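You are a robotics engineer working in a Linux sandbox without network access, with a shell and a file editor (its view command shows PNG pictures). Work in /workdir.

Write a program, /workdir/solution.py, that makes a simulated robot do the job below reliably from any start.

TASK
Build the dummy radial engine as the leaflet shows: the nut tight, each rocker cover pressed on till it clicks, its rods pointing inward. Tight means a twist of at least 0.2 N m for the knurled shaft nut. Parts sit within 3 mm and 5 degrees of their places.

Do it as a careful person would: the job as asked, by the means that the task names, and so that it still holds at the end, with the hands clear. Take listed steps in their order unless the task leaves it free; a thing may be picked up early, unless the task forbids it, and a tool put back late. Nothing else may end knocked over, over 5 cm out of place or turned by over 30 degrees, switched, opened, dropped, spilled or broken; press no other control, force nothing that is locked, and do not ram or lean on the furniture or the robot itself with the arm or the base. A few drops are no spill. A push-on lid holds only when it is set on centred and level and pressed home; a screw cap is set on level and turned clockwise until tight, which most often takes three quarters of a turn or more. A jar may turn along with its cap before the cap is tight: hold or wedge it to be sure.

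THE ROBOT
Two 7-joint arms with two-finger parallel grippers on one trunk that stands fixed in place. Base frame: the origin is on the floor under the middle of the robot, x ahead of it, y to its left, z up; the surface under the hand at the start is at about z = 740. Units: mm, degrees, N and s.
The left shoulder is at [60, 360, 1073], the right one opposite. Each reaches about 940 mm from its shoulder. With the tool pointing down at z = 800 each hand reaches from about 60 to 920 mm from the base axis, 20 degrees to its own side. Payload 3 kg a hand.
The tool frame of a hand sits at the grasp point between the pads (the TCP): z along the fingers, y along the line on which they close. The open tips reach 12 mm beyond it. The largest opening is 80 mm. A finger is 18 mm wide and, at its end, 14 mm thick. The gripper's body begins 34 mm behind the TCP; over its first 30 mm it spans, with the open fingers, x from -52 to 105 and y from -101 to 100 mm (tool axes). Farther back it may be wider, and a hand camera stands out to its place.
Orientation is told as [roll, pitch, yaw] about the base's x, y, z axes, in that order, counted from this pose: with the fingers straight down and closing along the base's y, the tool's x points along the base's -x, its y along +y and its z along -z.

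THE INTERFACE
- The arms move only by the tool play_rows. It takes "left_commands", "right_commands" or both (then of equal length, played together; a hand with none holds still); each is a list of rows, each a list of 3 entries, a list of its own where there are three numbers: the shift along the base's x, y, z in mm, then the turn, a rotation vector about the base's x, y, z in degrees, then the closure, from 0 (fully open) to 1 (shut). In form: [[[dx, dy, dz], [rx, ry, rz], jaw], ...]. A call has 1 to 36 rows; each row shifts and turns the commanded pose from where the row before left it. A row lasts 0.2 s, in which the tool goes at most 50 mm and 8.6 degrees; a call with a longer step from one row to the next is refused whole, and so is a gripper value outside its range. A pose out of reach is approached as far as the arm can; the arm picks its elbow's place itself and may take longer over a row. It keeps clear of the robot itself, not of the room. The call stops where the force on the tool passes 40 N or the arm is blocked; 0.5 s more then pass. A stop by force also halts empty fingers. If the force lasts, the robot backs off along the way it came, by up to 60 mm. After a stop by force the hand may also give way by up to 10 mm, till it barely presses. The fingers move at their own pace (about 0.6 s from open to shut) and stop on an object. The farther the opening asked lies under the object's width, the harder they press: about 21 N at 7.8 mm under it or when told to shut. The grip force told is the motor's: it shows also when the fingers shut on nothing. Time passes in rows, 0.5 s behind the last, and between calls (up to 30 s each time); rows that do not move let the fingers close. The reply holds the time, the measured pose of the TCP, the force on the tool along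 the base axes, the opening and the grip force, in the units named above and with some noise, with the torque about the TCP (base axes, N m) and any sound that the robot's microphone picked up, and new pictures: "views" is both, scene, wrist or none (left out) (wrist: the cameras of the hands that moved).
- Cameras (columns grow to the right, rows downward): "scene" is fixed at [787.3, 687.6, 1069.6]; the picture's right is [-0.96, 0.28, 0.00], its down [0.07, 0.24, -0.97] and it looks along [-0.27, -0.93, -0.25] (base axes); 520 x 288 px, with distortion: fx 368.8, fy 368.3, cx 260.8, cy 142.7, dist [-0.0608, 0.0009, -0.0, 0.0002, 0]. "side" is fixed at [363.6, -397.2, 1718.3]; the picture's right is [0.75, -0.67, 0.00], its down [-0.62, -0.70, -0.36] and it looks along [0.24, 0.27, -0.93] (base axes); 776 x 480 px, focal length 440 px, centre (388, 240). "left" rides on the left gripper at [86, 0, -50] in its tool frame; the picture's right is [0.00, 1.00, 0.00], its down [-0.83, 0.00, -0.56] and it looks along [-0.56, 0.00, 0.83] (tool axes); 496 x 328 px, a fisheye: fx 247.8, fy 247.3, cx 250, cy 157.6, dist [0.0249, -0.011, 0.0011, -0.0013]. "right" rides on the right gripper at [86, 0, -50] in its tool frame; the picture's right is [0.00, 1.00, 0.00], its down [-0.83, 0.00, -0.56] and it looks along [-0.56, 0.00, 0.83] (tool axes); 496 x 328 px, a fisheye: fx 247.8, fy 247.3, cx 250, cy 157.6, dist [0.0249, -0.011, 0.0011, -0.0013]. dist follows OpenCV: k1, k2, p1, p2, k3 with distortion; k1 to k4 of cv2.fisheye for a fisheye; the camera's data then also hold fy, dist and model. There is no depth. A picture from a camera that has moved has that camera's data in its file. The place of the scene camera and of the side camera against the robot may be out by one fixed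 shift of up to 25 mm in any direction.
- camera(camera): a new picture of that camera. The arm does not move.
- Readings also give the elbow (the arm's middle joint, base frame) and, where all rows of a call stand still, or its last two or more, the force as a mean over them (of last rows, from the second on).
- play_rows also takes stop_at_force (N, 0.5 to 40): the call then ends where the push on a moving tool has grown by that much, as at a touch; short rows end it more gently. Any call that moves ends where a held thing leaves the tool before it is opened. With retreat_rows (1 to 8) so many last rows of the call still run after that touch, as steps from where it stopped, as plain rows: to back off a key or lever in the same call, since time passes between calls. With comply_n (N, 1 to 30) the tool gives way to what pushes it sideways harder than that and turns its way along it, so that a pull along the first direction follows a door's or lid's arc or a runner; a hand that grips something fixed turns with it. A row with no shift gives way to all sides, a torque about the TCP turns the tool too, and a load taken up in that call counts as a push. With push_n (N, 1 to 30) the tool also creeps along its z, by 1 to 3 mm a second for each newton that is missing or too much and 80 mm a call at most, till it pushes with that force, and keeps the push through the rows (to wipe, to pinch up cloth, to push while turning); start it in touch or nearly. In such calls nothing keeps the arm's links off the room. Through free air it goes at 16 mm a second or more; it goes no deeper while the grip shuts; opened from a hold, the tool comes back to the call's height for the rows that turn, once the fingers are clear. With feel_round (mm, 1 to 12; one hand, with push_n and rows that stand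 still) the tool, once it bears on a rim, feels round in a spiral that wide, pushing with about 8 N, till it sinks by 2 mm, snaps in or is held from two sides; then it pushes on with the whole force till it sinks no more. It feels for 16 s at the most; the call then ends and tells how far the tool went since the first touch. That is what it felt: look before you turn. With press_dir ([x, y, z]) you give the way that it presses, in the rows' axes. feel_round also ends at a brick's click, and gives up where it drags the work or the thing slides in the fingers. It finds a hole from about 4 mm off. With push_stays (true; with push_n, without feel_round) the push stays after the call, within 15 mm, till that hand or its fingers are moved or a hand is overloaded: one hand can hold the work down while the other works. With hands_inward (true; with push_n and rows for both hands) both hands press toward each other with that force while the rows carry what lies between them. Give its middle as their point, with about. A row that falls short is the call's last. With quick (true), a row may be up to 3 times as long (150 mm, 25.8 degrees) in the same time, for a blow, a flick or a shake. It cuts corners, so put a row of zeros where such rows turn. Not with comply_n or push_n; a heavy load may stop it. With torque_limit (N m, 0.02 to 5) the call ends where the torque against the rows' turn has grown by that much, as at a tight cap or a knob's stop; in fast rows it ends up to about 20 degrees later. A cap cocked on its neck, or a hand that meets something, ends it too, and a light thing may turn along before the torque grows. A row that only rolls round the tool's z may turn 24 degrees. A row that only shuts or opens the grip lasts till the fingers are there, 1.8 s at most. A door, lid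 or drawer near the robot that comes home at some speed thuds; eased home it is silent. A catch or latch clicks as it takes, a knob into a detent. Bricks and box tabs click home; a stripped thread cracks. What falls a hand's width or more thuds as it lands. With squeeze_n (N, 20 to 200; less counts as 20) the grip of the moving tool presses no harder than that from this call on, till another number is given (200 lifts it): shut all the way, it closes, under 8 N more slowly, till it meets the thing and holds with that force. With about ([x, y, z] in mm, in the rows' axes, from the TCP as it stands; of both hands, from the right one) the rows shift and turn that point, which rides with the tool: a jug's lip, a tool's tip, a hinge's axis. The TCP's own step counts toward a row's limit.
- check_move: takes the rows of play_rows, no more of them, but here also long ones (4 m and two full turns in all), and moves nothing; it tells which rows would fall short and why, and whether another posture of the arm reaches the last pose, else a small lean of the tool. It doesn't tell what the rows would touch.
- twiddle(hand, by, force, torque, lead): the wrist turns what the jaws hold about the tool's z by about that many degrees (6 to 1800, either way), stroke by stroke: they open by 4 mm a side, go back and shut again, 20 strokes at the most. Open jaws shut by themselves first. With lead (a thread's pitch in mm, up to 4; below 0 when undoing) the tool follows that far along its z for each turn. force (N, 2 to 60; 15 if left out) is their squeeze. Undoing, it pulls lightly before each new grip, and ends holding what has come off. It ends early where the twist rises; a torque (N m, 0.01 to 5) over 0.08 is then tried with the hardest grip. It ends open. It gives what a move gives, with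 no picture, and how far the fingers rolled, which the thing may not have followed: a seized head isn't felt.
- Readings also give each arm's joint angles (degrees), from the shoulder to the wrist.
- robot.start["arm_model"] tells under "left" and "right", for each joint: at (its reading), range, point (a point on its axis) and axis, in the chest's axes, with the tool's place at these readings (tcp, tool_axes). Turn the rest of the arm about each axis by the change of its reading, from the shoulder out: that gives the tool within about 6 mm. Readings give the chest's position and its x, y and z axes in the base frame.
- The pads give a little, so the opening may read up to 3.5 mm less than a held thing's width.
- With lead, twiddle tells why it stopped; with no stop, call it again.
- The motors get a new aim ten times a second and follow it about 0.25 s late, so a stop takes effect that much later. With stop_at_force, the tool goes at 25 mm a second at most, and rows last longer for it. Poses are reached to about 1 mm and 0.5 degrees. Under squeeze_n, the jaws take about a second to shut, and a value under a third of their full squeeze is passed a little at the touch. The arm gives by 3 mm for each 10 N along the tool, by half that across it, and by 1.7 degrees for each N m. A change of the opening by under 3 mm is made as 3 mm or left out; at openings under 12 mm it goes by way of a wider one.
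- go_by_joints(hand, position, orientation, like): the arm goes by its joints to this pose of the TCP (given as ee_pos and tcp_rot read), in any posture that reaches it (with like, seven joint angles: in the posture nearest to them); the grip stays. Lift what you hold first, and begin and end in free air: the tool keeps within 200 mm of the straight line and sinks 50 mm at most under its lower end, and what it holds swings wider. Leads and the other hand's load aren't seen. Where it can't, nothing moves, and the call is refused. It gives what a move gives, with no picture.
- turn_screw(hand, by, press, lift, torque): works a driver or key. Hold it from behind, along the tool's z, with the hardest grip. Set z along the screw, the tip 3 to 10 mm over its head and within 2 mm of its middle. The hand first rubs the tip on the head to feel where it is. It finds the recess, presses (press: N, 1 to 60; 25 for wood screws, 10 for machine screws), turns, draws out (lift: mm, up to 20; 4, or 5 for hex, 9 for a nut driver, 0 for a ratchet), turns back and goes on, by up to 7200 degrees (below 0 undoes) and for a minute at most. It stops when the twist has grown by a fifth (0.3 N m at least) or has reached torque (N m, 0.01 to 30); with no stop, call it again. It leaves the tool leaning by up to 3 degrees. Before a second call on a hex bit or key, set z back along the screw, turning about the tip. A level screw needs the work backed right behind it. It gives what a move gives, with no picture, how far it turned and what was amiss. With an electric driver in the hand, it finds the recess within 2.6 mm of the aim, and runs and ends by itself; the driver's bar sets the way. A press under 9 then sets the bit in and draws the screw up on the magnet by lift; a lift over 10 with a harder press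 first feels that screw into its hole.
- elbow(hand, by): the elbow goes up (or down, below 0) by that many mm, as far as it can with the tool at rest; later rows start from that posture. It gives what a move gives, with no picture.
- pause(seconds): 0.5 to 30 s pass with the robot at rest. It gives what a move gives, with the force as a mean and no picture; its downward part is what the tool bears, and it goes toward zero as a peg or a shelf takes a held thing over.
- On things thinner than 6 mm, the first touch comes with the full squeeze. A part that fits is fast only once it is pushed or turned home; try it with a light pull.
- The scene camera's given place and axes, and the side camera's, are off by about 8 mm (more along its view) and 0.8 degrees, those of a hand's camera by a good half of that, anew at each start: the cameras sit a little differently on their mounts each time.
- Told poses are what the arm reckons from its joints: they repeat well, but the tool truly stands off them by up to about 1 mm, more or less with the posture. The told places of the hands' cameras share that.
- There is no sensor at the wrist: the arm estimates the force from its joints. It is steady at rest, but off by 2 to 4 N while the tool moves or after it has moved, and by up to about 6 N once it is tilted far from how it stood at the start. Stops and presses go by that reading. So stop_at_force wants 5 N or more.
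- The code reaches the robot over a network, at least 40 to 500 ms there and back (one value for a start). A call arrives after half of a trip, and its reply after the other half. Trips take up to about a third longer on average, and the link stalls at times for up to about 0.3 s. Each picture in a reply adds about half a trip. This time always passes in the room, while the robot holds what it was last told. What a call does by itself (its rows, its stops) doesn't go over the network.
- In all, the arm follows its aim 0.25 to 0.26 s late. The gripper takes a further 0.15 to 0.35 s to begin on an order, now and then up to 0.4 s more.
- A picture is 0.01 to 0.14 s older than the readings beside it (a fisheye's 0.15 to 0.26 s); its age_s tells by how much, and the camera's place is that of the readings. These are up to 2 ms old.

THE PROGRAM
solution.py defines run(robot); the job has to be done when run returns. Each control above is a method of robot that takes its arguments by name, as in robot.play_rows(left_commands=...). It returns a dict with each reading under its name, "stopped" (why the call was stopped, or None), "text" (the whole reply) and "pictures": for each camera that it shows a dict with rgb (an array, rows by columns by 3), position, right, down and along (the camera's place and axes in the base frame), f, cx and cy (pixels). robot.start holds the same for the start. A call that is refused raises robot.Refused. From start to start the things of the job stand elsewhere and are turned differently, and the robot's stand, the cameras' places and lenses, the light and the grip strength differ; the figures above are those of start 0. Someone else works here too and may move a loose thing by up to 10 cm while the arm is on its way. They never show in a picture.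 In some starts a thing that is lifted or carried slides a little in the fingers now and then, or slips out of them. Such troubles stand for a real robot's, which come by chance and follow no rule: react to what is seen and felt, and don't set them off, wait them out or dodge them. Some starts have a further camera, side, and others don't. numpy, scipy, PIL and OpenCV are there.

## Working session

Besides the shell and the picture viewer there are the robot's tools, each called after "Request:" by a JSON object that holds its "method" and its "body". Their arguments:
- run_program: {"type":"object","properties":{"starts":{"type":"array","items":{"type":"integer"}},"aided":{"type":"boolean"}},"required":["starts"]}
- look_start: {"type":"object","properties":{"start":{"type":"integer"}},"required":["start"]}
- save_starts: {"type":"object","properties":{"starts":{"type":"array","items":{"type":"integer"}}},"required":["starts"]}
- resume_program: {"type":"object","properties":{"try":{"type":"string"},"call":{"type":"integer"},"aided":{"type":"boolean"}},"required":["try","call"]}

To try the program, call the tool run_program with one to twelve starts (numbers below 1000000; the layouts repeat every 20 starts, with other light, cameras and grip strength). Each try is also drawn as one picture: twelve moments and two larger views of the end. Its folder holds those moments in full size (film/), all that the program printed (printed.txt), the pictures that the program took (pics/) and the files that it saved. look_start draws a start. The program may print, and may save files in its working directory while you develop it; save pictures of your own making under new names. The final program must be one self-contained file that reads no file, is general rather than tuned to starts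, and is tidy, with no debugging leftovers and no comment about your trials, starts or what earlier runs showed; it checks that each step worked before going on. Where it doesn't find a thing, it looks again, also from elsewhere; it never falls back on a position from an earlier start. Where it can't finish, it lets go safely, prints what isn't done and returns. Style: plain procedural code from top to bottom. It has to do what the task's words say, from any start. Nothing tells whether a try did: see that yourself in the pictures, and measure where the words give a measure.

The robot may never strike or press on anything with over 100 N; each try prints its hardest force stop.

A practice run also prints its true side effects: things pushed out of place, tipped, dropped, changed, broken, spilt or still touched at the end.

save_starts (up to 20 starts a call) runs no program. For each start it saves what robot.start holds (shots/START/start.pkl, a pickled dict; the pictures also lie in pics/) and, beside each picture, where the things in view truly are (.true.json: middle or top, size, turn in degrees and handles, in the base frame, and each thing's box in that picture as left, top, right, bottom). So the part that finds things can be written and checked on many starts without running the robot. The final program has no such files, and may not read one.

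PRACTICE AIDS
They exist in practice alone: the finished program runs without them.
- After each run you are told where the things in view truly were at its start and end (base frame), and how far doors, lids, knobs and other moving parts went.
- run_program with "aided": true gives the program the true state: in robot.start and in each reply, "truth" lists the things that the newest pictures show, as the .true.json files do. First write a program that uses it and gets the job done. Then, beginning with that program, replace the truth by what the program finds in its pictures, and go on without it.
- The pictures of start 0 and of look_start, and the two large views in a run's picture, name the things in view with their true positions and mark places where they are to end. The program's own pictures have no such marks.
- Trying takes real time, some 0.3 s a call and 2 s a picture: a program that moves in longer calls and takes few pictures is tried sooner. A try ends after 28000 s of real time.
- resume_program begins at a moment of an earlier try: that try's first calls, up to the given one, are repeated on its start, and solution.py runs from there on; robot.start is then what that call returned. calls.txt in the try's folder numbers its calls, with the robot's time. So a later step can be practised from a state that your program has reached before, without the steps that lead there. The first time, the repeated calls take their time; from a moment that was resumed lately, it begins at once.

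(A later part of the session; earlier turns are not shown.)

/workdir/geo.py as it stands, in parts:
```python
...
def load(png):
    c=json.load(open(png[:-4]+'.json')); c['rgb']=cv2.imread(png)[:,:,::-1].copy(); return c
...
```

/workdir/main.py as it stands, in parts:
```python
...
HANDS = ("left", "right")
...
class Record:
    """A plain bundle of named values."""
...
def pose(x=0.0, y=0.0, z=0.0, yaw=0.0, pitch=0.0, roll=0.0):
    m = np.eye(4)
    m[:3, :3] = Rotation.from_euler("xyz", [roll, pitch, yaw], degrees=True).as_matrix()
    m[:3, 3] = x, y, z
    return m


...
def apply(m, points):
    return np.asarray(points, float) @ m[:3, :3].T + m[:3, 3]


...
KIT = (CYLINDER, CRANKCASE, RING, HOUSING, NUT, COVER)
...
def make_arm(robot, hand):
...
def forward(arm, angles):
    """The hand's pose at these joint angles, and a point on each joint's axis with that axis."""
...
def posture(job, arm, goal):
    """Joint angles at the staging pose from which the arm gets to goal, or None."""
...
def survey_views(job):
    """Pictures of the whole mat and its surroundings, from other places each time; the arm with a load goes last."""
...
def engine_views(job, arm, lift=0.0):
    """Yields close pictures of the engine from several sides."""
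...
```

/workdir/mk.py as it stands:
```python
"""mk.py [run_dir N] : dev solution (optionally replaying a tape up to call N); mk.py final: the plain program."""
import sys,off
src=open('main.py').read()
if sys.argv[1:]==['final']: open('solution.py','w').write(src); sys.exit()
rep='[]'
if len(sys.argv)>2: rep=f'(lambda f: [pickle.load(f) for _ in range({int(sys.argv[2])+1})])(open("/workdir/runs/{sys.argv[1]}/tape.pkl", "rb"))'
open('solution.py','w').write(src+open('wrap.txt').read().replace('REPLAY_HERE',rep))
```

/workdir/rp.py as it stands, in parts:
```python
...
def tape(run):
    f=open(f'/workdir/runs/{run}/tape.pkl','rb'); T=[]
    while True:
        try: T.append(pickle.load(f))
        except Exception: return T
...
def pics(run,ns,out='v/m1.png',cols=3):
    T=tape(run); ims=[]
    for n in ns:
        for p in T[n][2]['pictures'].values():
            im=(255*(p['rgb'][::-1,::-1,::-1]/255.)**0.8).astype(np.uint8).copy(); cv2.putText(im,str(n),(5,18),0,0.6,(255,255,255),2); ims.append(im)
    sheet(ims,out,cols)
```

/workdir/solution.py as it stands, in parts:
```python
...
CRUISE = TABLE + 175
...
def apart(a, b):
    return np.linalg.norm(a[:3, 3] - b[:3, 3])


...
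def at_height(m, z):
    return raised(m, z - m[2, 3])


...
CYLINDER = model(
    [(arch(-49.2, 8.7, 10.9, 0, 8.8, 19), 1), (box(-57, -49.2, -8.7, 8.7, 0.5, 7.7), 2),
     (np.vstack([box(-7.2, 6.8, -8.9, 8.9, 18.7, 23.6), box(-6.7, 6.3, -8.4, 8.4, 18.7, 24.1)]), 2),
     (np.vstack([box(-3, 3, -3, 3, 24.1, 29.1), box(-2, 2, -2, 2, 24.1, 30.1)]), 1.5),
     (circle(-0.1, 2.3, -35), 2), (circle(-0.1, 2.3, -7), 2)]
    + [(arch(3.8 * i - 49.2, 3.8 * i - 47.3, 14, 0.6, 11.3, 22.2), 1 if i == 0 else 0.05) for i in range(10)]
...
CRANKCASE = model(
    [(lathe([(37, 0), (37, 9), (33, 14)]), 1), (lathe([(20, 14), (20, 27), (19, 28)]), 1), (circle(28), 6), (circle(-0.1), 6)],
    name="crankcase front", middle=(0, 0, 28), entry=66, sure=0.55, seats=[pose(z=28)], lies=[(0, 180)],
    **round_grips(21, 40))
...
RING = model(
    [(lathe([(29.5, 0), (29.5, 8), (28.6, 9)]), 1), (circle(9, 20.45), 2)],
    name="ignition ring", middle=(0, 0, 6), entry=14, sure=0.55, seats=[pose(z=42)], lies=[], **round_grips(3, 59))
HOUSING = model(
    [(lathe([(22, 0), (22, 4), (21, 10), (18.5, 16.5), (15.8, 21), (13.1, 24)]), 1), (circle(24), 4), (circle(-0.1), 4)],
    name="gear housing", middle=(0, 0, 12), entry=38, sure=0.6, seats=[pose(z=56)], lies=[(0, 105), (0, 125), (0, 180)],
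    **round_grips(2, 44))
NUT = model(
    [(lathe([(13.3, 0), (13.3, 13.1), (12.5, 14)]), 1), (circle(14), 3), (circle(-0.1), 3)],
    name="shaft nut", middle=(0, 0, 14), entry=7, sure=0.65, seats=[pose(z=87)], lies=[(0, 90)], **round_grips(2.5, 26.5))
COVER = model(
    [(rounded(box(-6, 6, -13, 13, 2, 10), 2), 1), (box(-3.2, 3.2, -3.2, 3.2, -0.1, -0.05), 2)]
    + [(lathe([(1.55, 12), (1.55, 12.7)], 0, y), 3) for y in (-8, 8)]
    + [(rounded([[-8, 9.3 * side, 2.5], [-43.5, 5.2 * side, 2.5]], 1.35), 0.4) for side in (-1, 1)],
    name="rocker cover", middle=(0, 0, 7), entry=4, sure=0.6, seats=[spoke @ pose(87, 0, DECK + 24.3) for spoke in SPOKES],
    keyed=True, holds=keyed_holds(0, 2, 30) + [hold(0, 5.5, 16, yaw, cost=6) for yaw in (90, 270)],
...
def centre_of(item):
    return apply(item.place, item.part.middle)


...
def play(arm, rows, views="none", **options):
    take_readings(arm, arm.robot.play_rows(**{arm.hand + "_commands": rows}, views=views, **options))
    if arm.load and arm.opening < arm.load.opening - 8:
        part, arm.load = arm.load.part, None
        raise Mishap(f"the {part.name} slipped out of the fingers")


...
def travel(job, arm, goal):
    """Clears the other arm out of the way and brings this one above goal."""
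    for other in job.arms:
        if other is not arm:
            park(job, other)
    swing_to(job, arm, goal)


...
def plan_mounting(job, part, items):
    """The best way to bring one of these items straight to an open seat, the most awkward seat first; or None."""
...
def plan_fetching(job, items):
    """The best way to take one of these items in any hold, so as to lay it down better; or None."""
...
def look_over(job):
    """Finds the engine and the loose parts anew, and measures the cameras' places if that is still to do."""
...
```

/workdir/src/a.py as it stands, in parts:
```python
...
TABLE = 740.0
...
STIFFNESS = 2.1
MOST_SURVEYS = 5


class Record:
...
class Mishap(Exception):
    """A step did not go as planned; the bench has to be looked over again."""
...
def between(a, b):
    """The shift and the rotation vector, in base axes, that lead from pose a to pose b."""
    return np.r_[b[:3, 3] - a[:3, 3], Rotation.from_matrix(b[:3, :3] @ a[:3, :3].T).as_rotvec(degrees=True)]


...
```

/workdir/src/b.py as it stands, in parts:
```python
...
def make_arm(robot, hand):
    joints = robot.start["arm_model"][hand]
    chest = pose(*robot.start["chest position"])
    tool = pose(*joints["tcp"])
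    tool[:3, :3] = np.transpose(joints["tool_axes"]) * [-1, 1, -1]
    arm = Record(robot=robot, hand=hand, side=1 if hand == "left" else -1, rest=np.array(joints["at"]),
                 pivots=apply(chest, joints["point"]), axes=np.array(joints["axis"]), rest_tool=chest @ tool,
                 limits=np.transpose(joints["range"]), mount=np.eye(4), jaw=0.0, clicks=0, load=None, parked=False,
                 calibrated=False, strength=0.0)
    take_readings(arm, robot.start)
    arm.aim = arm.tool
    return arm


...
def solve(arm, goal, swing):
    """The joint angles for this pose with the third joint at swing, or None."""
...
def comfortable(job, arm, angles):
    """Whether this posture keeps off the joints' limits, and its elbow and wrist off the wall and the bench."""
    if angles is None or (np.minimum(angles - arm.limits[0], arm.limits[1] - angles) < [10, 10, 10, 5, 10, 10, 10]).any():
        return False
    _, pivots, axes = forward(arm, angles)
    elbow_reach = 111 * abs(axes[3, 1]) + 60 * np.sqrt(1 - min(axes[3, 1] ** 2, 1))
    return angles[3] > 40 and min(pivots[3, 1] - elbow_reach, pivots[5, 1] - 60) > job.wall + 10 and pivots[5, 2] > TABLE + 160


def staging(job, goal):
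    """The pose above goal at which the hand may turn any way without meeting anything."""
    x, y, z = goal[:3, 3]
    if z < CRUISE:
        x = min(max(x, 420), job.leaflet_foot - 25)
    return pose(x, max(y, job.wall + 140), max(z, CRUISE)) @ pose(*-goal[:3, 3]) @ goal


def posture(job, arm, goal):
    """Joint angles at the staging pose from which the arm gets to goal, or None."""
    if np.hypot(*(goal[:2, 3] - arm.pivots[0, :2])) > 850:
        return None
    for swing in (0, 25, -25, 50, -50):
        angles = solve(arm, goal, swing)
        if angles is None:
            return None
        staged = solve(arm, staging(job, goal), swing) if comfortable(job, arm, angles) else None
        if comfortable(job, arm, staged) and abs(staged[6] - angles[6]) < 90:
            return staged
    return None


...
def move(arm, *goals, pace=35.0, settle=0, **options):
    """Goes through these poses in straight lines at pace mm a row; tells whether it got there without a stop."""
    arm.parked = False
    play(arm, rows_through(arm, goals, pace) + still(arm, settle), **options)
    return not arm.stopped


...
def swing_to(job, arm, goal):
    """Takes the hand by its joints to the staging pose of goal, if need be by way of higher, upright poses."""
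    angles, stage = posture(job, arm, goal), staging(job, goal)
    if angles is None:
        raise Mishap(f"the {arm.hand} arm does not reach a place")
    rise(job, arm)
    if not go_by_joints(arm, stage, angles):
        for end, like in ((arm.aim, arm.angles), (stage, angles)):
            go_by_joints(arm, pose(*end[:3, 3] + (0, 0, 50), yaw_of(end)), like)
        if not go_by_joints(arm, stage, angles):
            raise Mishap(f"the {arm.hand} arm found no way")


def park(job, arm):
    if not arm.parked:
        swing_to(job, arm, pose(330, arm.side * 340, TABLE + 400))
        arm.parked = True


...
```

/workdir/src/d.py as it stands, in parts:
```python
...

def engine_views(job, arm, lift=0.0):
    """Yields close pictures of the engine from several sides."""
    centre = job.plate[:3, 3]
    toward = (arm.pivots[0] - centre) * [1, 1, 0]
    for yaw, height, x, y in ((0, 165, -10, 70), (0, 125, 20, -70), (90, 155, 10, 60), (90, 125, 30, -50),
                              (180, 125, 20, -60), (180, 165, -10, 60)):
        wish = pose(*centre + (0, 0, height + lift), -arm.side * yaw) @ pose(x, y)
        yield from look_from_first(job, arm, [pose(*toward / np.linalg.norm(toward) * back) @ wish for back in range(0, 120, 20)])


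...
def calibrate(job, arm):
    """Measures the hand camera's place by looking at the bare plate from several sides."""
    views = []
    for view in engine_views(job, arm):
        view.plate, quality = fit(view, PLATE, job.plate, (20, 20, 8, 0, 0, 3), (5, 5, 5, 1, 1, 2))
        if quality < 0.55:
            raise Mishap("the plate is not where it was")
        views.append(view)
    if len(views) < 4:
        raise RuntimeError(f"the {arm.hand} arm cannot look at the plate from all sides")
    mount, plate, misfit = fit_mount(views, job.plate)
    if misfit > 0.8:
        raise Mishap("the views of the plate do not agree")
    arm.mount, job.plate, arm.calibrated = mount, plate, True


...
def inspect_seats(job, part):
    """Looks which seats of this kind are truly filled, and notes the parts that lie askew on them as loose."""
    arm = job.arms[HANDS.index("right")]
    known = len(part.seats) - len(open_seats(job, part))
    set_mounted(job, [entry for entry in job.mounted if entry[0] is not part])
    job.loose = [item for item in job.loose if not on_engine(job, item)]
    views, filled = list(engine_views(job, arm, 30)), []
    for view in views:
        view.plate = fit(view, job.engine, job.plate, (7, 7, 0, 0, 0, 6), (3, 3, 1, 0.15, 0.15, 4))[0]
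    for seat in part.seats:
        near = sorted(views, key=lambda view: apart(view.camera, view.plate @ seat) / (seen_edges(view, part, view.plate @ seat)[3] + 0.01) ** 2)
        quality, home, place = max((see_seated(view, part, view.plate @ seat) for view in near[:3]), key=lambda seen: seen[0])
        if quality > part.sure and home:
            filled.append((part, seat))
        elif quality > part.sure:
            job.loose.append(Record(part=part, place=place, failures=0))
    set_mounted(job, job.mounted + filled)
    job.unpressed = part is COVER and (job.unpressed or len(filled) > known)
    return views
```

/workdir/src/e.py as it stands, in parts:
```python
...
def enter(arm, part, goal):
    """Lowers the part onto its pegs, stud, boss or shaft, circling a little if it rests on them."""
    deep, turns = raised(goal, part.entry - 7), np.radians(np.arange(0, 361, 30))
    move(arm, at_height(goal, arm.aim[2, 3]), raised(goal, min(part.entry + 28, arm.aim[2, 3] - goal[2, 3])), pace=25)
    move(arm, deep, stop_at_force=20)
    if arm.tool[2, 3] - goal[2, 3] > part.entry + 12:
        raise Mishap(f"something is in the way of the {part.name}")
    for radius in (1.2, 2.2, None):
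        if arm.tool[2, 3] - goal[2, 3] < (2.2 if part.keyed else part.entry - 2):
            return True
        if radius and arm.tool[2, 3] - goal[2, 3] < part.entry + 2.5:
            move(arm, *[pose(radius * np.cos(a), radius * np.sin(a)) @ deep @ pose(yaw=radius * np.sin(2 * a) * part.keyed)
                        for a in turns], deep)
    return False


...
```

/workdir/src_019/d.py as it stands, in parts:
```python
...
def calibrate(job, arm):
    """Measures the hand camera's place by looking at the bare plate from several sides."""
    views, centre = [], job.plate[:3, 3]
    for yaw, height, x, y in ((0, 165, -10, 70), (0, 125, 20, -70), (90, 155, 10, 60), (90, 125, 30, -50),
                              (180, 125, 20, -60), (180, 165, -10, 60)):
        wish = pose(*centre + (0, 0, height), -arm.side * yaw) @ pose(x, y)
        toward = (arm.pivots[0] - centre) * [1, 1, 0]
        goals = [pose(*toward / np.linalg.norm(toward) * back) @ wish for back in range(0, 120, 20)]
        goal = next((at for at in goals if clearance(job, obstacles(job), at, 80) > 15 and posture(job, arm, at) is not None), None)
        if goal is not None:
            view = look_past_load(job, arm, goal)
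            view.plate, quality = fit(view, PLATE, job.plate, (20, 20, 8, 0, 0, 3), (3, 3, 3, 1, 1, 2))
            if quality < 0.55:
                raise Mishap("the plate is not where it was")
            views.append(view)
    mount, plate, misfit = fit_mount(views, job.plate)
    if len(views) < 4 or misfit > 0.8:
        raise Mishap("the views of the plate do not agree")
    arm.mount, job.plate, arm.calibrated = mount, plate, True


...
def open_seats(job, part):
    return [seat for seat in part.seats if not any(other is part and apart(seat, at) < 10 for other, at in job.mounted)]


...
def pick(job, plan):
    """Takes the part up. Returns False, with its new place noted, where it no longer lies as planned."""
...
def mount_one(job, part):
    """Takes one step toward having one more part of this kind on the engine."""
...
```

```bash
cd /workdir; export OMP_NUM_THREADS=1 OPENBLAS_NUM_THREADS=1
grep -h -A2 "PIC" runs/020_start39/log.txt | grep "fit cyl" | cut -c1-100 | head -40
python3 - <<'E'
from rp import *
pics('020_start29',[155,157,160,162,165,168])
E
```

```text
   fit cylinder q 0.64 [ 0.58 -0.18  0.    0.    0.   -0.17] at [397.    26.82 740.1 ] 4.2
   fit cylinder q 0.75 [ 0.17 -0.49  0.45 -0.07 -0.13 -0.06] at [644.85 -77.51 849.17] 5.8
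   fit cylinder q 0.72 [ 0.27 -0.48  0.68 -0.07  0.27 -0.11] at [644.95 -77.5  849.4 ] 5.8
   fit cylinder q 0.70 [ 0.3   0.29  0.28  0.01 -0.04  0.33] at [644.8  -76.74 760.28] 6.5
   fit cylinder q 0.64 [ 0.02  0.35 -4.73  0.16 -1.27  0.08] at [644.51 -76.71 759.27] 6.2
   fit cylinder q 0.73 [ 0.43 -0.37  0.    0.    0.   -0.15] at [537.54 133.62 740.1 ] 7.0
   fit cylinder q 0.72 [-0.09 -0.42  0.81 -0.12 -0.03 -0.09] at [605.29 -13.06 849.97] 57.6
   fit cylinder q 0.72 [-0.07 -0.44  0.83 -0.18 -0.04 -0.09] at [605.32 -13.05 849.99] 57.6
   fit cylinder q 0.70 [-0.03 -0.19  0.57  0.06 -0.27 -0.14] at [604.82 -12.83 760.57] 57.5
   fit cylinder q 0.73 [-0.15 -0.17 -4.24  0.17 -1.42 -0.03] at [604.73 -12.92 759.76] 57.6
   fit cylinder q 0.66 [ 0.72 -0.33  0.    0.    0.    0.25] at [489.91  61.39 740.1 ] -18.6
   fit cylinder q 0.61 [ 2.3   0.37 -2.3   0.48  0.46  0.26] at [ 621.66 -149.8   846.89] -44.9
   fit cylinder q 0.78 [ 0.44 -0.12 -3.63  0.15  1.03 -0.09] at [ 619.99 -148.82  845.57] -45.3
   fit cylinder q 0.73 [ 0.13  0.35  0.07 -0.12 -0.13  0.13] at [ 619.6  -148.24  760.07] -45.1
   fit cylinder q 0.76 [ 0.19  0.33 -3.84 -0.21 -0.22  0.16] at [ 619.63 -148.3   760.16] -45.1
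   fit cylinder q 0.67 [ 0.02 -0.91  0.    0.    0.   -0.18] at [530.13 247.62 740.1 ] 27.4
   fit cylinder q 0.74 [ 0.36 -0.43  0.68 -0.03 -0.01  0.  ] at [529.94  -3.97 850.22] 109.3
   fit cylinder q 0.73 [ 0.39 -0.42  0.69 -0.01 -0.03 -0.01] at [529.92  -3.95 850.23] 109.3
   fit cylinder q 0.53 [ 0.99 -0.16 -3.34 -0.12  0.83  0.21] at [529.67  -2.45 787.87] 109.2
   fit cylinder q 0.74 [-0.51  0.28 -5.02  0.16 -0.19 -0.22] at [529.75  -4.   786.19] 108.8
   fit cylinder q 0.69 [ 0.08  0.07  0.14  0.19 -0.16 -0.05] at [529.44  -3.89 760.14] 108.9
   fit cylinder q 0.71 [-0.18  0.1  -4.88  0.33 -1.33  0.06] at [529.49  -4.14 759.12] 109.0
   fit cylinder q 0.61 [ 0.69 -0.53  0.    0.    0.    0.11] at [416.39 133.16 740.1 ] -4.2
   fit cylinder q 0.73 [ 0.35  0.23  0.71  0.23 -0.51 -0.18] at [ 547.64 -173.13  849.71] -96.9
   fit cylinder q 0.72 [ 0.38  0.27  0.74  0.37 -0.5  -0.19] at [ 547.67 -173.16  849.74] -96.9
   fit cylinder q 0.70 [ 0.32 -0.17 -2.51  0.1   0.09  0.09] at [ 547.42 -173.68  788.58] -96.4
   fit cylinder q 0.75 [-0.18 -0.28 -3.24 -0.13 -0.75  0.25] at [ 547.36 -173.17  787.84] -96.2
   fit cylinder q 0.77 [-0.68  0.44 -0.14  0.01 -0.03  0.4 ] at [ 548.1  -172.52  759.86] -96.1
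   fit cylinder q 0.76 [-0.91  0.4  -5.   -0.08 -1.12  0.58] at [ 548.08 -172.28  759.  ] -96.0
   fit cylinder q 0.74 [ 0.52 -0.63  0.    0.    0.    0.  ] at [425.52 200.21 740.1 ] 7.5
   fit cylinder q 0.73 [ 0.05  0.05  0.43 -0.02 -0.13 -0.11] at [475.3  -57.73 849.43] 160.7
   fit cylinder q 0.72 [ 0.06  0.06  0.43 -0.   -0.14 -0.11] at [475.29 -57.73 849.43] 160.7
   fit cylinder q 0.66 [-0.26 -0.17  0.22  0.15 -0.08 -0.02] at [475.97 -57.36 760.22] 160.7
   fit cylinder q 0.66 [-0.28 -0.15 -3.87  0.26 -0.19  0.02] at [475.98 -57.39 760.13] 160.7
   fit cylinder q 0.62 [ 0.8   0.31 -0.01  0.01 -0.01  0.74] at [645.76 -76.48 761.33] 7.0
   fit cylinder q 0.71 [ 0.24 -0.19 -0.75  0.44  0.12  0.27] at [644.58 -76.84 848.62] 7.0
   fit cylinder q 0.70 [ 0.28 -0.18 -0.59  0.57  0.44  0.11] at [644.62 -76.81 848.78] 6.8
   fit cylinder q 0.70 [-0.2   0.   -3.15  0.12  0.35 -0.08] at [644.56 -76.67 787.41] 6.1
   fit cylinder q 0.74 [-0.62 -0.01 -3.73  0.17 -0.13 -0.05] at [644.15 -76.73 786.83] 6.1
   fit cylinder q 0.61 [ 0.21  0.06  0.31 -0.04 -0.12 -0.12] at [644.5  -77.43 760.31] 6.0
```

View /workdir/v/m1.png

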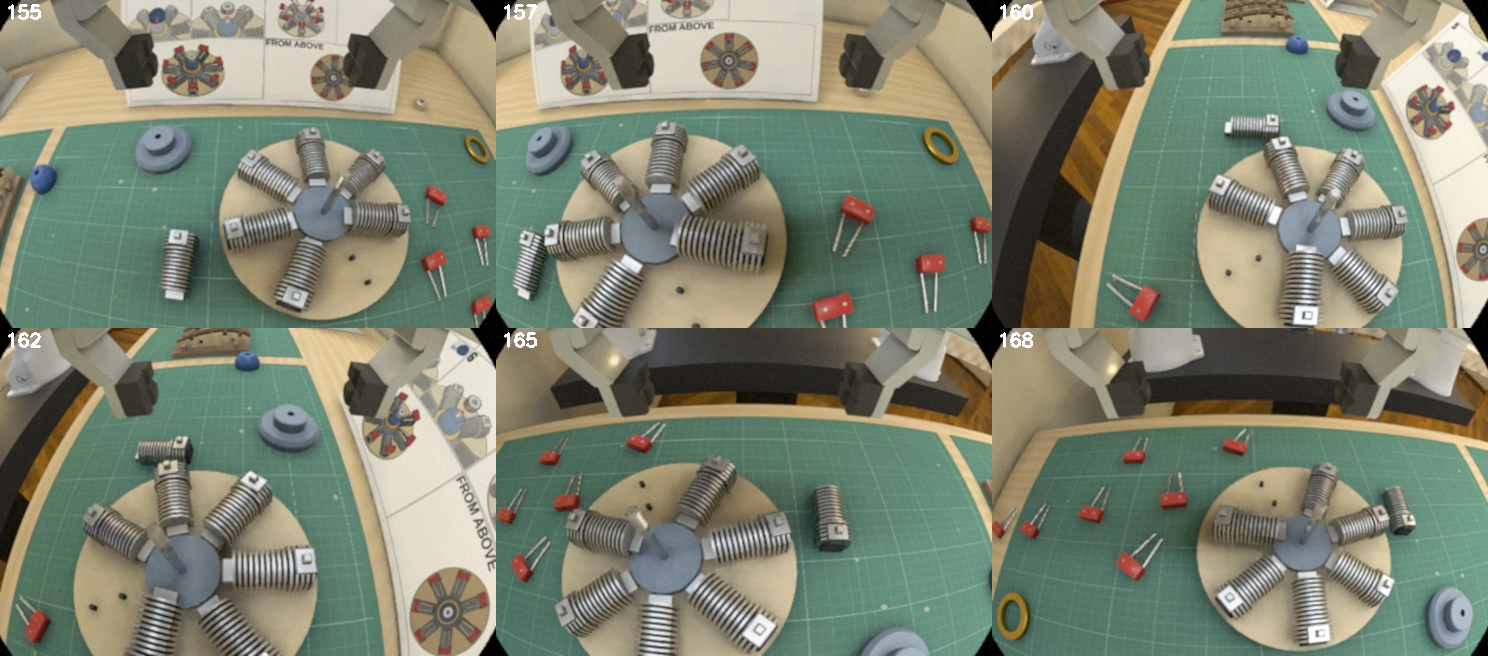

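```bash
cd /workdir; export OMP_NUM_THREADS=1 OPENBLAS_NUM_THREADS=1
cat > tmp1.py <<'E'
from rp import *
class R: pass
def spine(arm,ang):
    tool,p,_=forward(arm,ang); s=np.linspace(0,1,8)[:,None]
    return np.vstack([p[3]+s*(p[5]-p[3]), apply(tool,np.c_[np.zeros((8,2)),np.linspace(30,250,8)])])
for run in ['020_start39','020_start23','020_start28','020_start29','019_start0','019_start5']:
    T=tape(run); r=R(); r.start=T[0][2]; A=[make_arm(r,h) for h in HANDS]; D=[]
    for n,(name,kw,rep) in enumerate(T):
        if name=='go_by_joints':
            S=[spine(a,np.array(rep[a.hand+'_joint angles'])) for a in A]
            D.append((round(np.linalg.norm(S[0][:,None]-S[1],axis=-1).min()),n,kw['hand'][0]))
    print(run,sorted(D)[:6])
    if run.endswith('39'):
        job=Record(wall=-600,leaflet_foot=800)
        for z in (915,965):
            ang=posture(job,A[1],pose(480,307.5,z,-179)); S=[spine(A[0],np.array(T[152][2]['left_joint angles'])),spine(A[1],ang)]
            print('refused',ang,np.linalg.norm(S[0][:,None]-S[1],axis=-1).min())
E
python3 tmp1.py; grep -h REFUSED runs/020*/log.txt runs/019*/log.txt | cut -c1-170 | sort | uniq -c | sort -rn | head
```

```text
020_start39 [(168, 138, 'r'), (208, 102, 'r'), (222, 120, 'r'), (280, 76, 'r'), (287, 35, 'l'), (304, 89, 'r')]
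refused [  57.84   57.6     0.     51.91   -0.     70.48 -123.17] 153.29746587108838
refused [  57.84   55.83    0.     47.77   -0.     76.4  -123.17] 148.2224991180912
020_start23 [(211, 141, 'r'), (258, 89, 'r'), (283, 35, 'l'), (308, 29, 'l'), (308, 41, 'l'), (324, 370, 'r')]
020_start28 [(197, 91, 'r'), (197, 131, 'r'), (222, 158, 'r'), (253, 145, 'r'), (322, 246, 'r'), (326, 212, 'l')]
020_start29 [(145, 89, 'r'), (217, 115, 'r'), (233, 187, 'l'), (234, 35, 'l'), (241, 102, 'r'), (254, 41, 'l')]
019_start0 [(187, 110, 'r'), (262, 96, 'r'), (307, 35, 'l'), (325, 29, 'l'), (326, 41, 'l'), (345, 175, 'l')]
019_start5 [(132, 77, 'r'), (184, 158, 'r'), (196, 119, 'r'), (219, 63, 'r'), (250, 144, 'r'), (260, 218, 'r')]
      2 REFUSED go_by_joints [480.237019320458, 307.50652528352015, 915.0] [0.0, 0.0, -179.02399592628547] it found no way there; nothing moved
      2 REFUSED go_by_joints [480.0676312183964, 307.5794618906302, 915.0] [0.0, 0.0, -178.59441117512333] it found no way there; nothing moved
      2 REFUSED go_by_joints [479.99832600336003, 307.47332029662095, 915.0] [0.0, 0.0, -179.2668467459943] it found no way there; nothing moved
      2 REFUSED go_by_joints [479.80654241932984, 307.47383148819415, 915.0] [0.0, 0.0, -179.15462890076986] it found no way there; nothing moved
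      2 REFUSED go_by_joints [479.7522815367658, 307.52064656045746, 915.0] [0.0, 0.0, -178.92368731928613] it found no way there; nothing moved
      1 REFUSED go_by_joints [480.237019320458, 307.50652528352015, 965.0] [0.0, 0.0, -179.02399592628547] it found no way there; nothing moved
      1 REFUSED go_by_joints [480.0676312183964, 307.5794618906302, 965.0] [0.0, 0.0, -178.59441117512333] it found no way there; nothing moved
      1 REFUSED go_by_joints [479.99832600336003, 307.47332029662095, 965.0] [0.0, 0.0, -179.2668467459943] it found no way there; nothing moved
      1 REFUSED go_by_joints [479.80654241932984, 307.47383148819415, 965.0] [0.0, 0.0, -179.15462890076984] it found no way there; nothing moved
      1 REFUSED go_by_joints [479.7522815367658, 307.52064656045746, 965.0] [0.0, 0.0, -178.9236873192861] it found no way there; nothing moved
```

```bash
cd /workdir; export OMP_NUM_THREADS=1 OPENBLAS_NUM_THREADS=1
python3 - <<'E'
import re
def sub(f,a,b):
    s=open(f).read(); assert s.count(a)==1,(f,a,s.count(a)); open(f,'w').write(s.replace(a,b))
sub('src/a.py',"MOST_SURVEYS = 5\n","MOST_SURVEYS = 5\nPARKING = {1: (300, 540, TABLE + 400), -1: (300, -350, TABLE + 400)}\n")
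sub('src/b.py','''    """Whether this posture keeps off the joints' limits, and its elbow and wrist off the wall and the bench."""''',
 '''    """Whether this posture keeps off the joints' limits, the wall, the bench and the other arm's parking place."""''')
sub('src/b.py','''    return angles[3] > 40 and min(pivots[3, 1] - elbow_reach, pivots[5, 1] - 60) > job.wall + 10 and pivots[5, 2] > TABLE + 160
''','''    limb = np.linspace(pivots[3], pivots[5:], 6).reshape(-1, 3)
    other = np.add(PARKING[-arm.side], np.linspace(0, (0, 0, 280), 6))
    return (angles[3] > 40 and min(pivots[3, 1] - elbow_reach, pivots[5, 1] - 60) > job.wall + 10
            and pivots[5, 2] > TABLE + 160 and np.linalg.norm(limb[:, None] - other, axis=-1).min() > 200)
''')
sub('src/b.py','''    if np.hypot(*(goal[:2, 3] - arm.pivots[0, :2])) > 850:
        return None
''','''    stage = staging(job, goal)
    if np.hypot(*(goal[:2, 3] - arm.pivots[0, :2])) > 850 or any(np.abs(between(stage, at)).max() < 15 for at in arm.barred):
        return None
''')
sub('src/b.py',"solve(arm, staging(job, goal), swing) if","solve(arm, stage, swing) if")
sub('src/b.py','''            raise Mishap(f"the {arm.hand} arm found no way")''','''            arm.barred.append(stage)
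            raise Mishap(f"the {arm.hand} arm found no way")''')
sub('src/b.py',"calibrated=False, strength=0.0)","calibrated=False, strength=0.0, barred=[])")
sub('src/b.py',"pose(330, arm.side * 340, TABLE + 400)","pose(*PARKING[arm.side])")
sub('src/e.py',"    move(arm, deep, stop_at_force=20)\n","    move(arm, deep, pace=3, stop_at_force=20)\n")
E
cat tplan.py; python3 -c "
import off,pickle
J=pickle.load(open('jobs.pkl','rb')); print(type(J),len(J))"
```

```text
from off import *
from multiprocessing import Pool
class R: pass
def mkjob(s):
    F,V,tr=survey_set(s); r=R(); r.start=pickle.load(open(f'shots/{s}/start.pkl','rb'))
    top=overhead(F+V); mat=find_mat(top); L=find_leaflet(top,mat)
    E,q=find_engine(V,mat,PLATE)
    K=find_parts(V,[p for p in KIT for _ in p.seats],E)
    C=find_clutter(top,mat)
    for i in K: C=C[np.linalg.norm(C[:,:2]-centre_of(i)[:2],axis=1)>60]
    return dict(mat=mat,wall=find_wall(top,mat),L=L,C=C,E=E,K=[(KIT.index(i.part),i.place) for i in K],start={k:v for k,v in r.start.items() if k!='pictures'})
def one(s):
    d=D[s]; r=R(); r.start=d['start']; t=time.time()
    job=Record(arms=[make_arm(r,h) for h in HANDS],mat=d['mat'],wall=d['wall'],fixtures=np.vstack([d['L'],d['C']]),leaflet_foot=d['L'][:,0].min(),plate=d['E'],engine=PLATE,mounted=[],loose=[Record(part=KIT[k],place=p,failures=0) for k,p in d['K']])
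    mounted=[(PLATE,np.eye(4))]; out=f'{s} n{len(job.loose)} '; worst=99; low=[]
    def leg(arm,goal):
        nonlocal worst
        for a in job.arms:
            if a is not arm and not a.parked: leg2(a,pose(330,a.side*340,TABLE+400)); a.parked=True
        leg2(arm,goal); arm.parked=False
    def leg2(arm,goal):
        nonlocal worst
        q=posture(job,arm,goal); pts=obstacles(job)
        for x in np.linspace(arm.angles,q,15):
            T=forward(arm,x)[0]; c=clearance(job,pts,T,60); worst=min(worst,c); low.append(T[2,3]-TABLE)
        arm.angles=q
    for part in KIT:
        out+=' '+part.name[:3]+':'
        for n in range(20):
            if not open_seats(job,part): break
            items=[i for i in job.loose if i.part is part]
            p=plan_mounting(job,part,items)
            if p:
                leg(p.arm,p.start@p.way.grasp); job.loose.remove(p.item); leg(p.arm,job.plate@p.seat@p.way.grasp)
                set_mounted(job,job.mounted+[(part,pose(z=80) if part is NUT else p.seat)])
                out+=p.arm.hand[0]+str(part.holds.index(p.way))
            else:
                p=plan_fetching(job,items)
                if not p: out+='STUCK'; break
                leg(p.arm,p.start@p.way.grasp); job.loose.remove(p.item); p.arm.load=Record(part=part,way=p.way,held=inv(p.way.grasp))
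                tool=free_place(job,p.arm); p.item.place=at_height(tool@p.arm.load.held,TABLE); p.arm.load=None; leg(p.arm,tool); job.loose.append(p.item)
                out+=f'[{p.arm.hand[0]} c{p.way.cost:.0f} t{tilt_of(p.way.grasp):.0f} {p.start[1,3]-job.wall:.0f}]'
    return out+f' t{time.time()-t:.0f} path{worst:.0f} low{min(low):.0f}'
if __name__=='__main__':
    if not os.path.exists('jobs.pkl'):
        with Pool(2) as p: pickle.dump(p.map(mkjob,range(20)),open('jobs.pkl','wb'))
    D=pickle.load(open('jobs.pkl','rb'))
    with Pool(2) as p:
        for o in p.imap(one,range(20)): print(o,flush=True)
<class 'list'> 20
```

```bash
cd /workdir; export OMP_NUM_THREADS=1 OPENBLAS_NUM_THREADS=1
python3 - <<'E'
s=open('tplan.py').read()
s=s.replace("pose(330,a.side*340,TABLE+400)","pose(*PARKING[a.side])")
s=s.replace("    for part in KIT:\n        out+=' '","""    job.surveys=0; main.look_past_load=lambda job,arm,goal:goal
    out+=str([len(list(engine_views(job,a))) for a in job.arms])+str(len(survey_views(job)))
    for part in KIT:
        out+=' '""")
open('tplan.py','w').write(s)
E
rm jobs.pkl; time python3 tplan.py
```

```text
0 n18 [6, 6]8 cyl:r0r0r0r0r0r0r0 cra:[l c2 t10 702]l0 ign:r0 gea:l0 sha:r0 roc:r0r0r2r3r0r5r7 t16 path50 low168
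1 n18 [6, 6]8 cyl:l0l0l0l0l0l1l1 cra:l0 ign:r0 gea:l0 sha:l0 roc:r0r0r0r0r3r2[r c10 t10 328]r0 t18 path36 low137
2 n18 [6, 6]8 cyl:r0r0r0r0r0r0r1 cra:l0 ign:r0 gea:l0 sha:r0 roc:r0r0r0r0r0r7[r c4 t20 309]r0 t19 path31 low168
3 n18 [6, 6]8 cyl:r0r0r0r0r0r0r1 cra:r0 ign:r0 gea:l0 sha:r0 roc:r0r0r0r0r3r6[r c17 t10 50]r0 t18 path49 low169
4 n18 [6, 6]8 cyl:l0l0l0l0l0l1l1 cra:l0 ign:r0 gea:l0 sha:r0 roc:r0r3r0r0r3r4[r c2 t10 308]r0 t20 path31 low170
5 n18 [6, 6]8 cyl:l0l0l0l0l0l0l1 cra:l0 ign:r0 gea:l0 sha:r0 roc:r0r0r0r0r0r3r7 t18 path39 low138
6 n18 [6, 6]8 cyl:l0l0l0l0l0l0l1 cra:l0 ign:r0 gea:l0 sha:r0 roc:r0r0r0r0r0r5r7 t13 path35 low140
7 n18 [6, 6]8 cyl:l0l0l0l0l0l1[l c2 t10 592]l0 cra:l0 ign:r0 gea:r0 sha:r0 roc:r0r0r0r0r3r3[r c4 t20 307]r0 t20 path37 low139
8 n18 [6, 6]8 cyl:r0l0r0r0r0r0r1 cra:l0 ign:l0 gea:l0 sha:[r c4 t20 45]r0 roc:r0r0r0r0r2r6r6 t18 path44 low146
9 n18 [6, 6]8 cyl:r0r0r0r0r0r0[l c2 t10 601]l0 cra:l0 ign:r0 gea:r0 sha:r0 roc:r0r0r0r2r5r6[r c19 t20 49]r0 t19 path31 low163
10 n18 [6, 6]8 cyl:r0r0r0r0r1r1l1 cra:l0 ign:r0 gea:l0 sha:r0 roc:r0r0r2r2r6r0[r c4 t20 316]r0 t16 path50 low168
11 n18 [6, 6]8 cyl:l0l0l0l0l0r1r1 cra:r0 ign:r0 gea:r0 sha:r0 roc:r2r0r0r3r3r6[r c4 t20 89]r0 t14 path34 low172
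12 n18 [6, 6]8 cyl:r0r0r0r0r0[l c0 t0 676]l0l1 cra:l0 ign:r0 gea:r0 sha:r0 roc:r0r0r0r2r3r2r2 t20 path34 low138
13 n18 [6, 6]8 cyl:r0r0r0r0r0r0r1 cra:l0 ign:r0 gea:r0 sha:r0 roc:r0r0r2r2r5r6[r c4 t20 308]r0 t20 path42 low161
14 n18 [6, 6]8 cyl:l0l0l0l0l0l1l1 cra:l0 ign:r0 gea:r0 sha:r0 roc:r2r0r0r0l6[r c2 t10 311]r0[r c8 t0 80]r0 t22 path35 low139
15 n18 [6, 6]8 cyl:l0l0l0l0l1[l c0 t0 727]r0l0 cra:l0 ign:r0 gea:r0 sha:r0 roc:r0r0r2r0r3l2[r c2 t10 318]r0 t19 path49 low141
16 n18 [6, 6]8 cyl:l0l0l0l0l1r1[l c2 t10 604]r0 cra:r0 ign:r0 gea:r0 sha:r0 roc:r3r0r0r3r0r7r6 t17 path36 low173
17 n18 [6, 6]8 cyl:l0l0l0l0r0r1r1 cra:r0 ign:r0 gea:l0 sha:r0 roc:r0r0r0r2r6[r c4 t20 307]r0[r c8 t0 74]r0 t22 path50 low154
18 n18 [6, 6]8 cyl:l0l0l0l1l0[l c0 t0 652]r0r1 cra:r0 ign:r0 gea:l0 sha:r0 roc:r0r0l0r0r5r7r6 t19 path50 low144
19 n18 [6, 6]8 cyl:r0r0r0r0r0r0r1 cra:r0 ign:r0 gea:l0 sha:r0 roc:r0r0r0r0r0l6[r c4 t20 303]r0 t17 path33 low138
real	5m0.964s
user	8m47.516s
sys	0m27.849s
```

```bash
cd /workdir; export OMP_NUM_THREADS=1 OPENBLAS_NUM_THREADS=1
python3 - <<'E'
def sub(f,a,b):
    s=open(f).read(); assert s.count(a)==1,(f,a,s.count(a)); open(f,'w').write(s.replace(a,b))
sub('src/d.py','''def engine_views(job, arm, lift=0.0):
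    """Yields close pictures of the engine from several sides."""
    centre = job.plate[:3, 3]
''','''def views_around(job, arm, centre):
    """Yields close pictures of this point from several sides."""
''')
sub('src/d.py',"centre + (0, 0, height + lift)","centre + (0, 0, height)")
sub('src/d.py',"in engine_views(job, arm):","in views_around(job, arm, job.plate[:3, 3]):")
sub('src/d.py',"engine_views(job, arm, 30)","views_around(job, arm, job.plate[:3, 3] + (0, 0, 30))")
sub('tplan.py',"engine_views(job,a)","views_around(job,a,job.plate[:3,3])")
sub('mk.py',"rep='[]'\n","rep='[]'\nif sys.argv[1:] and sys.argv[1].endswith('.txt'): src+='\\n\\n'+open(sys.argv.pop(1)).read()\n")
E
cat > collect.txt <<'E'
def work(job):
    import os, pickle
    number = int(os.getcwd().split("start")[-1])
    rng = np.random.default_rng(number)
    out = open("drops.pkl", "wb")
    G = globals()
    plain = make_view
    def keep(*a):
        view = plain(*a); view.raw = a
        return view
    G["make_view"] = keep
    look_over(job)

    def mount(part, n):
        while len(part.seats) - len(open_seats(job, part)) < n:
            try:
                mount_one(job, part)
            except Mishap as m:
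                print("mishap", m)
                look_over(job)

    def drop(part, where):
        try:
            for _ in range(3):
                items = [i for i in job.loose if i.part is part]
                plan = plan_mounting(job, part, items) or plan_fetching(job, items)
                if not plan:
                    return
                if pick(job, plan):
                    break
            else:
                return
            arm = plan.arm
            for _ in range(200):
                if where == "engine":
                    spot = apply(job.plate @ pose(yaw=rng.uniform(0, 360)), (rng.uniform(15, 105), 0, 0))
                elif where == "part":
                    spot = centre_of(job.loose[rng.integers(len(job.loose))]) + rng.normal(0, 12, 3)
                else:
                    spot = np.r_[rng.uniform(job.mat[0] + 60, job.mat[1] - 60), 0]
                    if np.hypot(*(spot - job.plate[:3, 3])[:2]) < 130:
                        continue
                goal = pose(*spot[:2], CRUISE - rng.choice([0, 0, 40]), rng.uniform(-180, 180)) @ pose(*-plan.way.grasp[:3, 3]) @ plan.way.grasp
                run_up = pose(yaw=rng.uniform(0, 360))[:3, 0] * 45 * (rng.random() < 0.65)
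                a, b = pose(*-4.2 * run_up) @ goal, pose(*0.8 * run_up) @ goal
                if all(posture(job, arm, g) is not None and apart(staging(job, g), at_height(g, CRUISE)) < 1 for g in (a, goal, b)):
                    break
            travel(job, arm, a)
            move(arm, a)
            arm.load = None
            rows = [[run_up.tolist(), [0, 0, 0], 1.0 if i < 1 else 0.0] for i in range(5)]
            play(arm, rows)
            arm.aim, arm.jaw = arm.tool, 0.0
        except Mishap as m:
            print("mishap", m)
            if plan.item in job.loose:
                job.loose.remove(plan.item)
                return
            arm, spot, run_up = plan.arm, plan.arm.tool[:3, 3], np.zeros(3)
        centre = job.plate[:3, 3] + (0, 0, 30) if where == "engine" else np.r_[spot[:2], TABLE]
        try:
            views = list(views_around(job, arm, centre))
        except Mishap as m:
            print("mishap", m)
            return
        print("DROP", part.name, where, spot[:2].round(), np.linalg.norm(run_up).round())
        pickle.dump(dict(kind=KIT.index(part), where=where, spot=spot, centre=centre, views=[v.raw for v in views], plate=job.plate,
                         mounted=[(KIT.index(p), s) for p, s in job.mounted], loose=[(KIT.index(i.part), i.place) for i in job.loose],
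                         mat=job.mat, wall=job.wall, leaflet=job.leaflet, clutter=job.clutter), out)
        out.flush()

    scene = number % 4
    if scene == 0:
        mount(CYLINDER, 3)
        for where in ("engine", "part", "engine", "engine"):
            drop(CYLINDER, where)
        for part, where in ((HOUSING, "mat"), (RING, "part"), (NUT, "mat"), (CRANKCASE, "part"), (COVER, "part"), (COVER, "mat"), (COVER, "part"), (COVER, "mat")):
            drop(part, where)
    elif scene == 1:
        mount(CYLINDER, 5)
        for part in (CYLINDER, CYLINDER, NUT, HOUSING, COVER, COVER, RING, CRANKCASE):
            drop(part, "engine")
    elif scene == 2:
        for part in KIT[:4]:
            mount(part, len(part.seats))
        drop(NUT, "engine")
        mount(COVER, 2)
        for _ in range(5):
            drop(COVER, "engine")
    else:
        for where in ("mat", "part", "engine"):
            drop(CYLINDER, where) if where != "engine" else mount(CYLINDER, 4)
        drop(CYLINDER, "engine")
        for part, where in ((CRANKCASE, "engine"), (HOUSING, "part"), (NUT, "part"), (RING, "mat"), (COVER, "engine"), (COVER, "mat"), (COVER, "engine")):
            drop(part, where)
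    globals()["make_view"] = plain
    job.final = survey_views(job)
E
python3 mk.py collect.txt; python3 -m py_compile solution.py
```

```text
(no output)
```

```bash
cd /workdir; sed -i 's/-4.2 \* run_up/-3.0 * run_up/; s/0.8 \* run_up/2.0 * run_up/' collect.txt; python3 mk.py collect.txt; python3 -m py_compile solution.py
```

```text
(no output)
```

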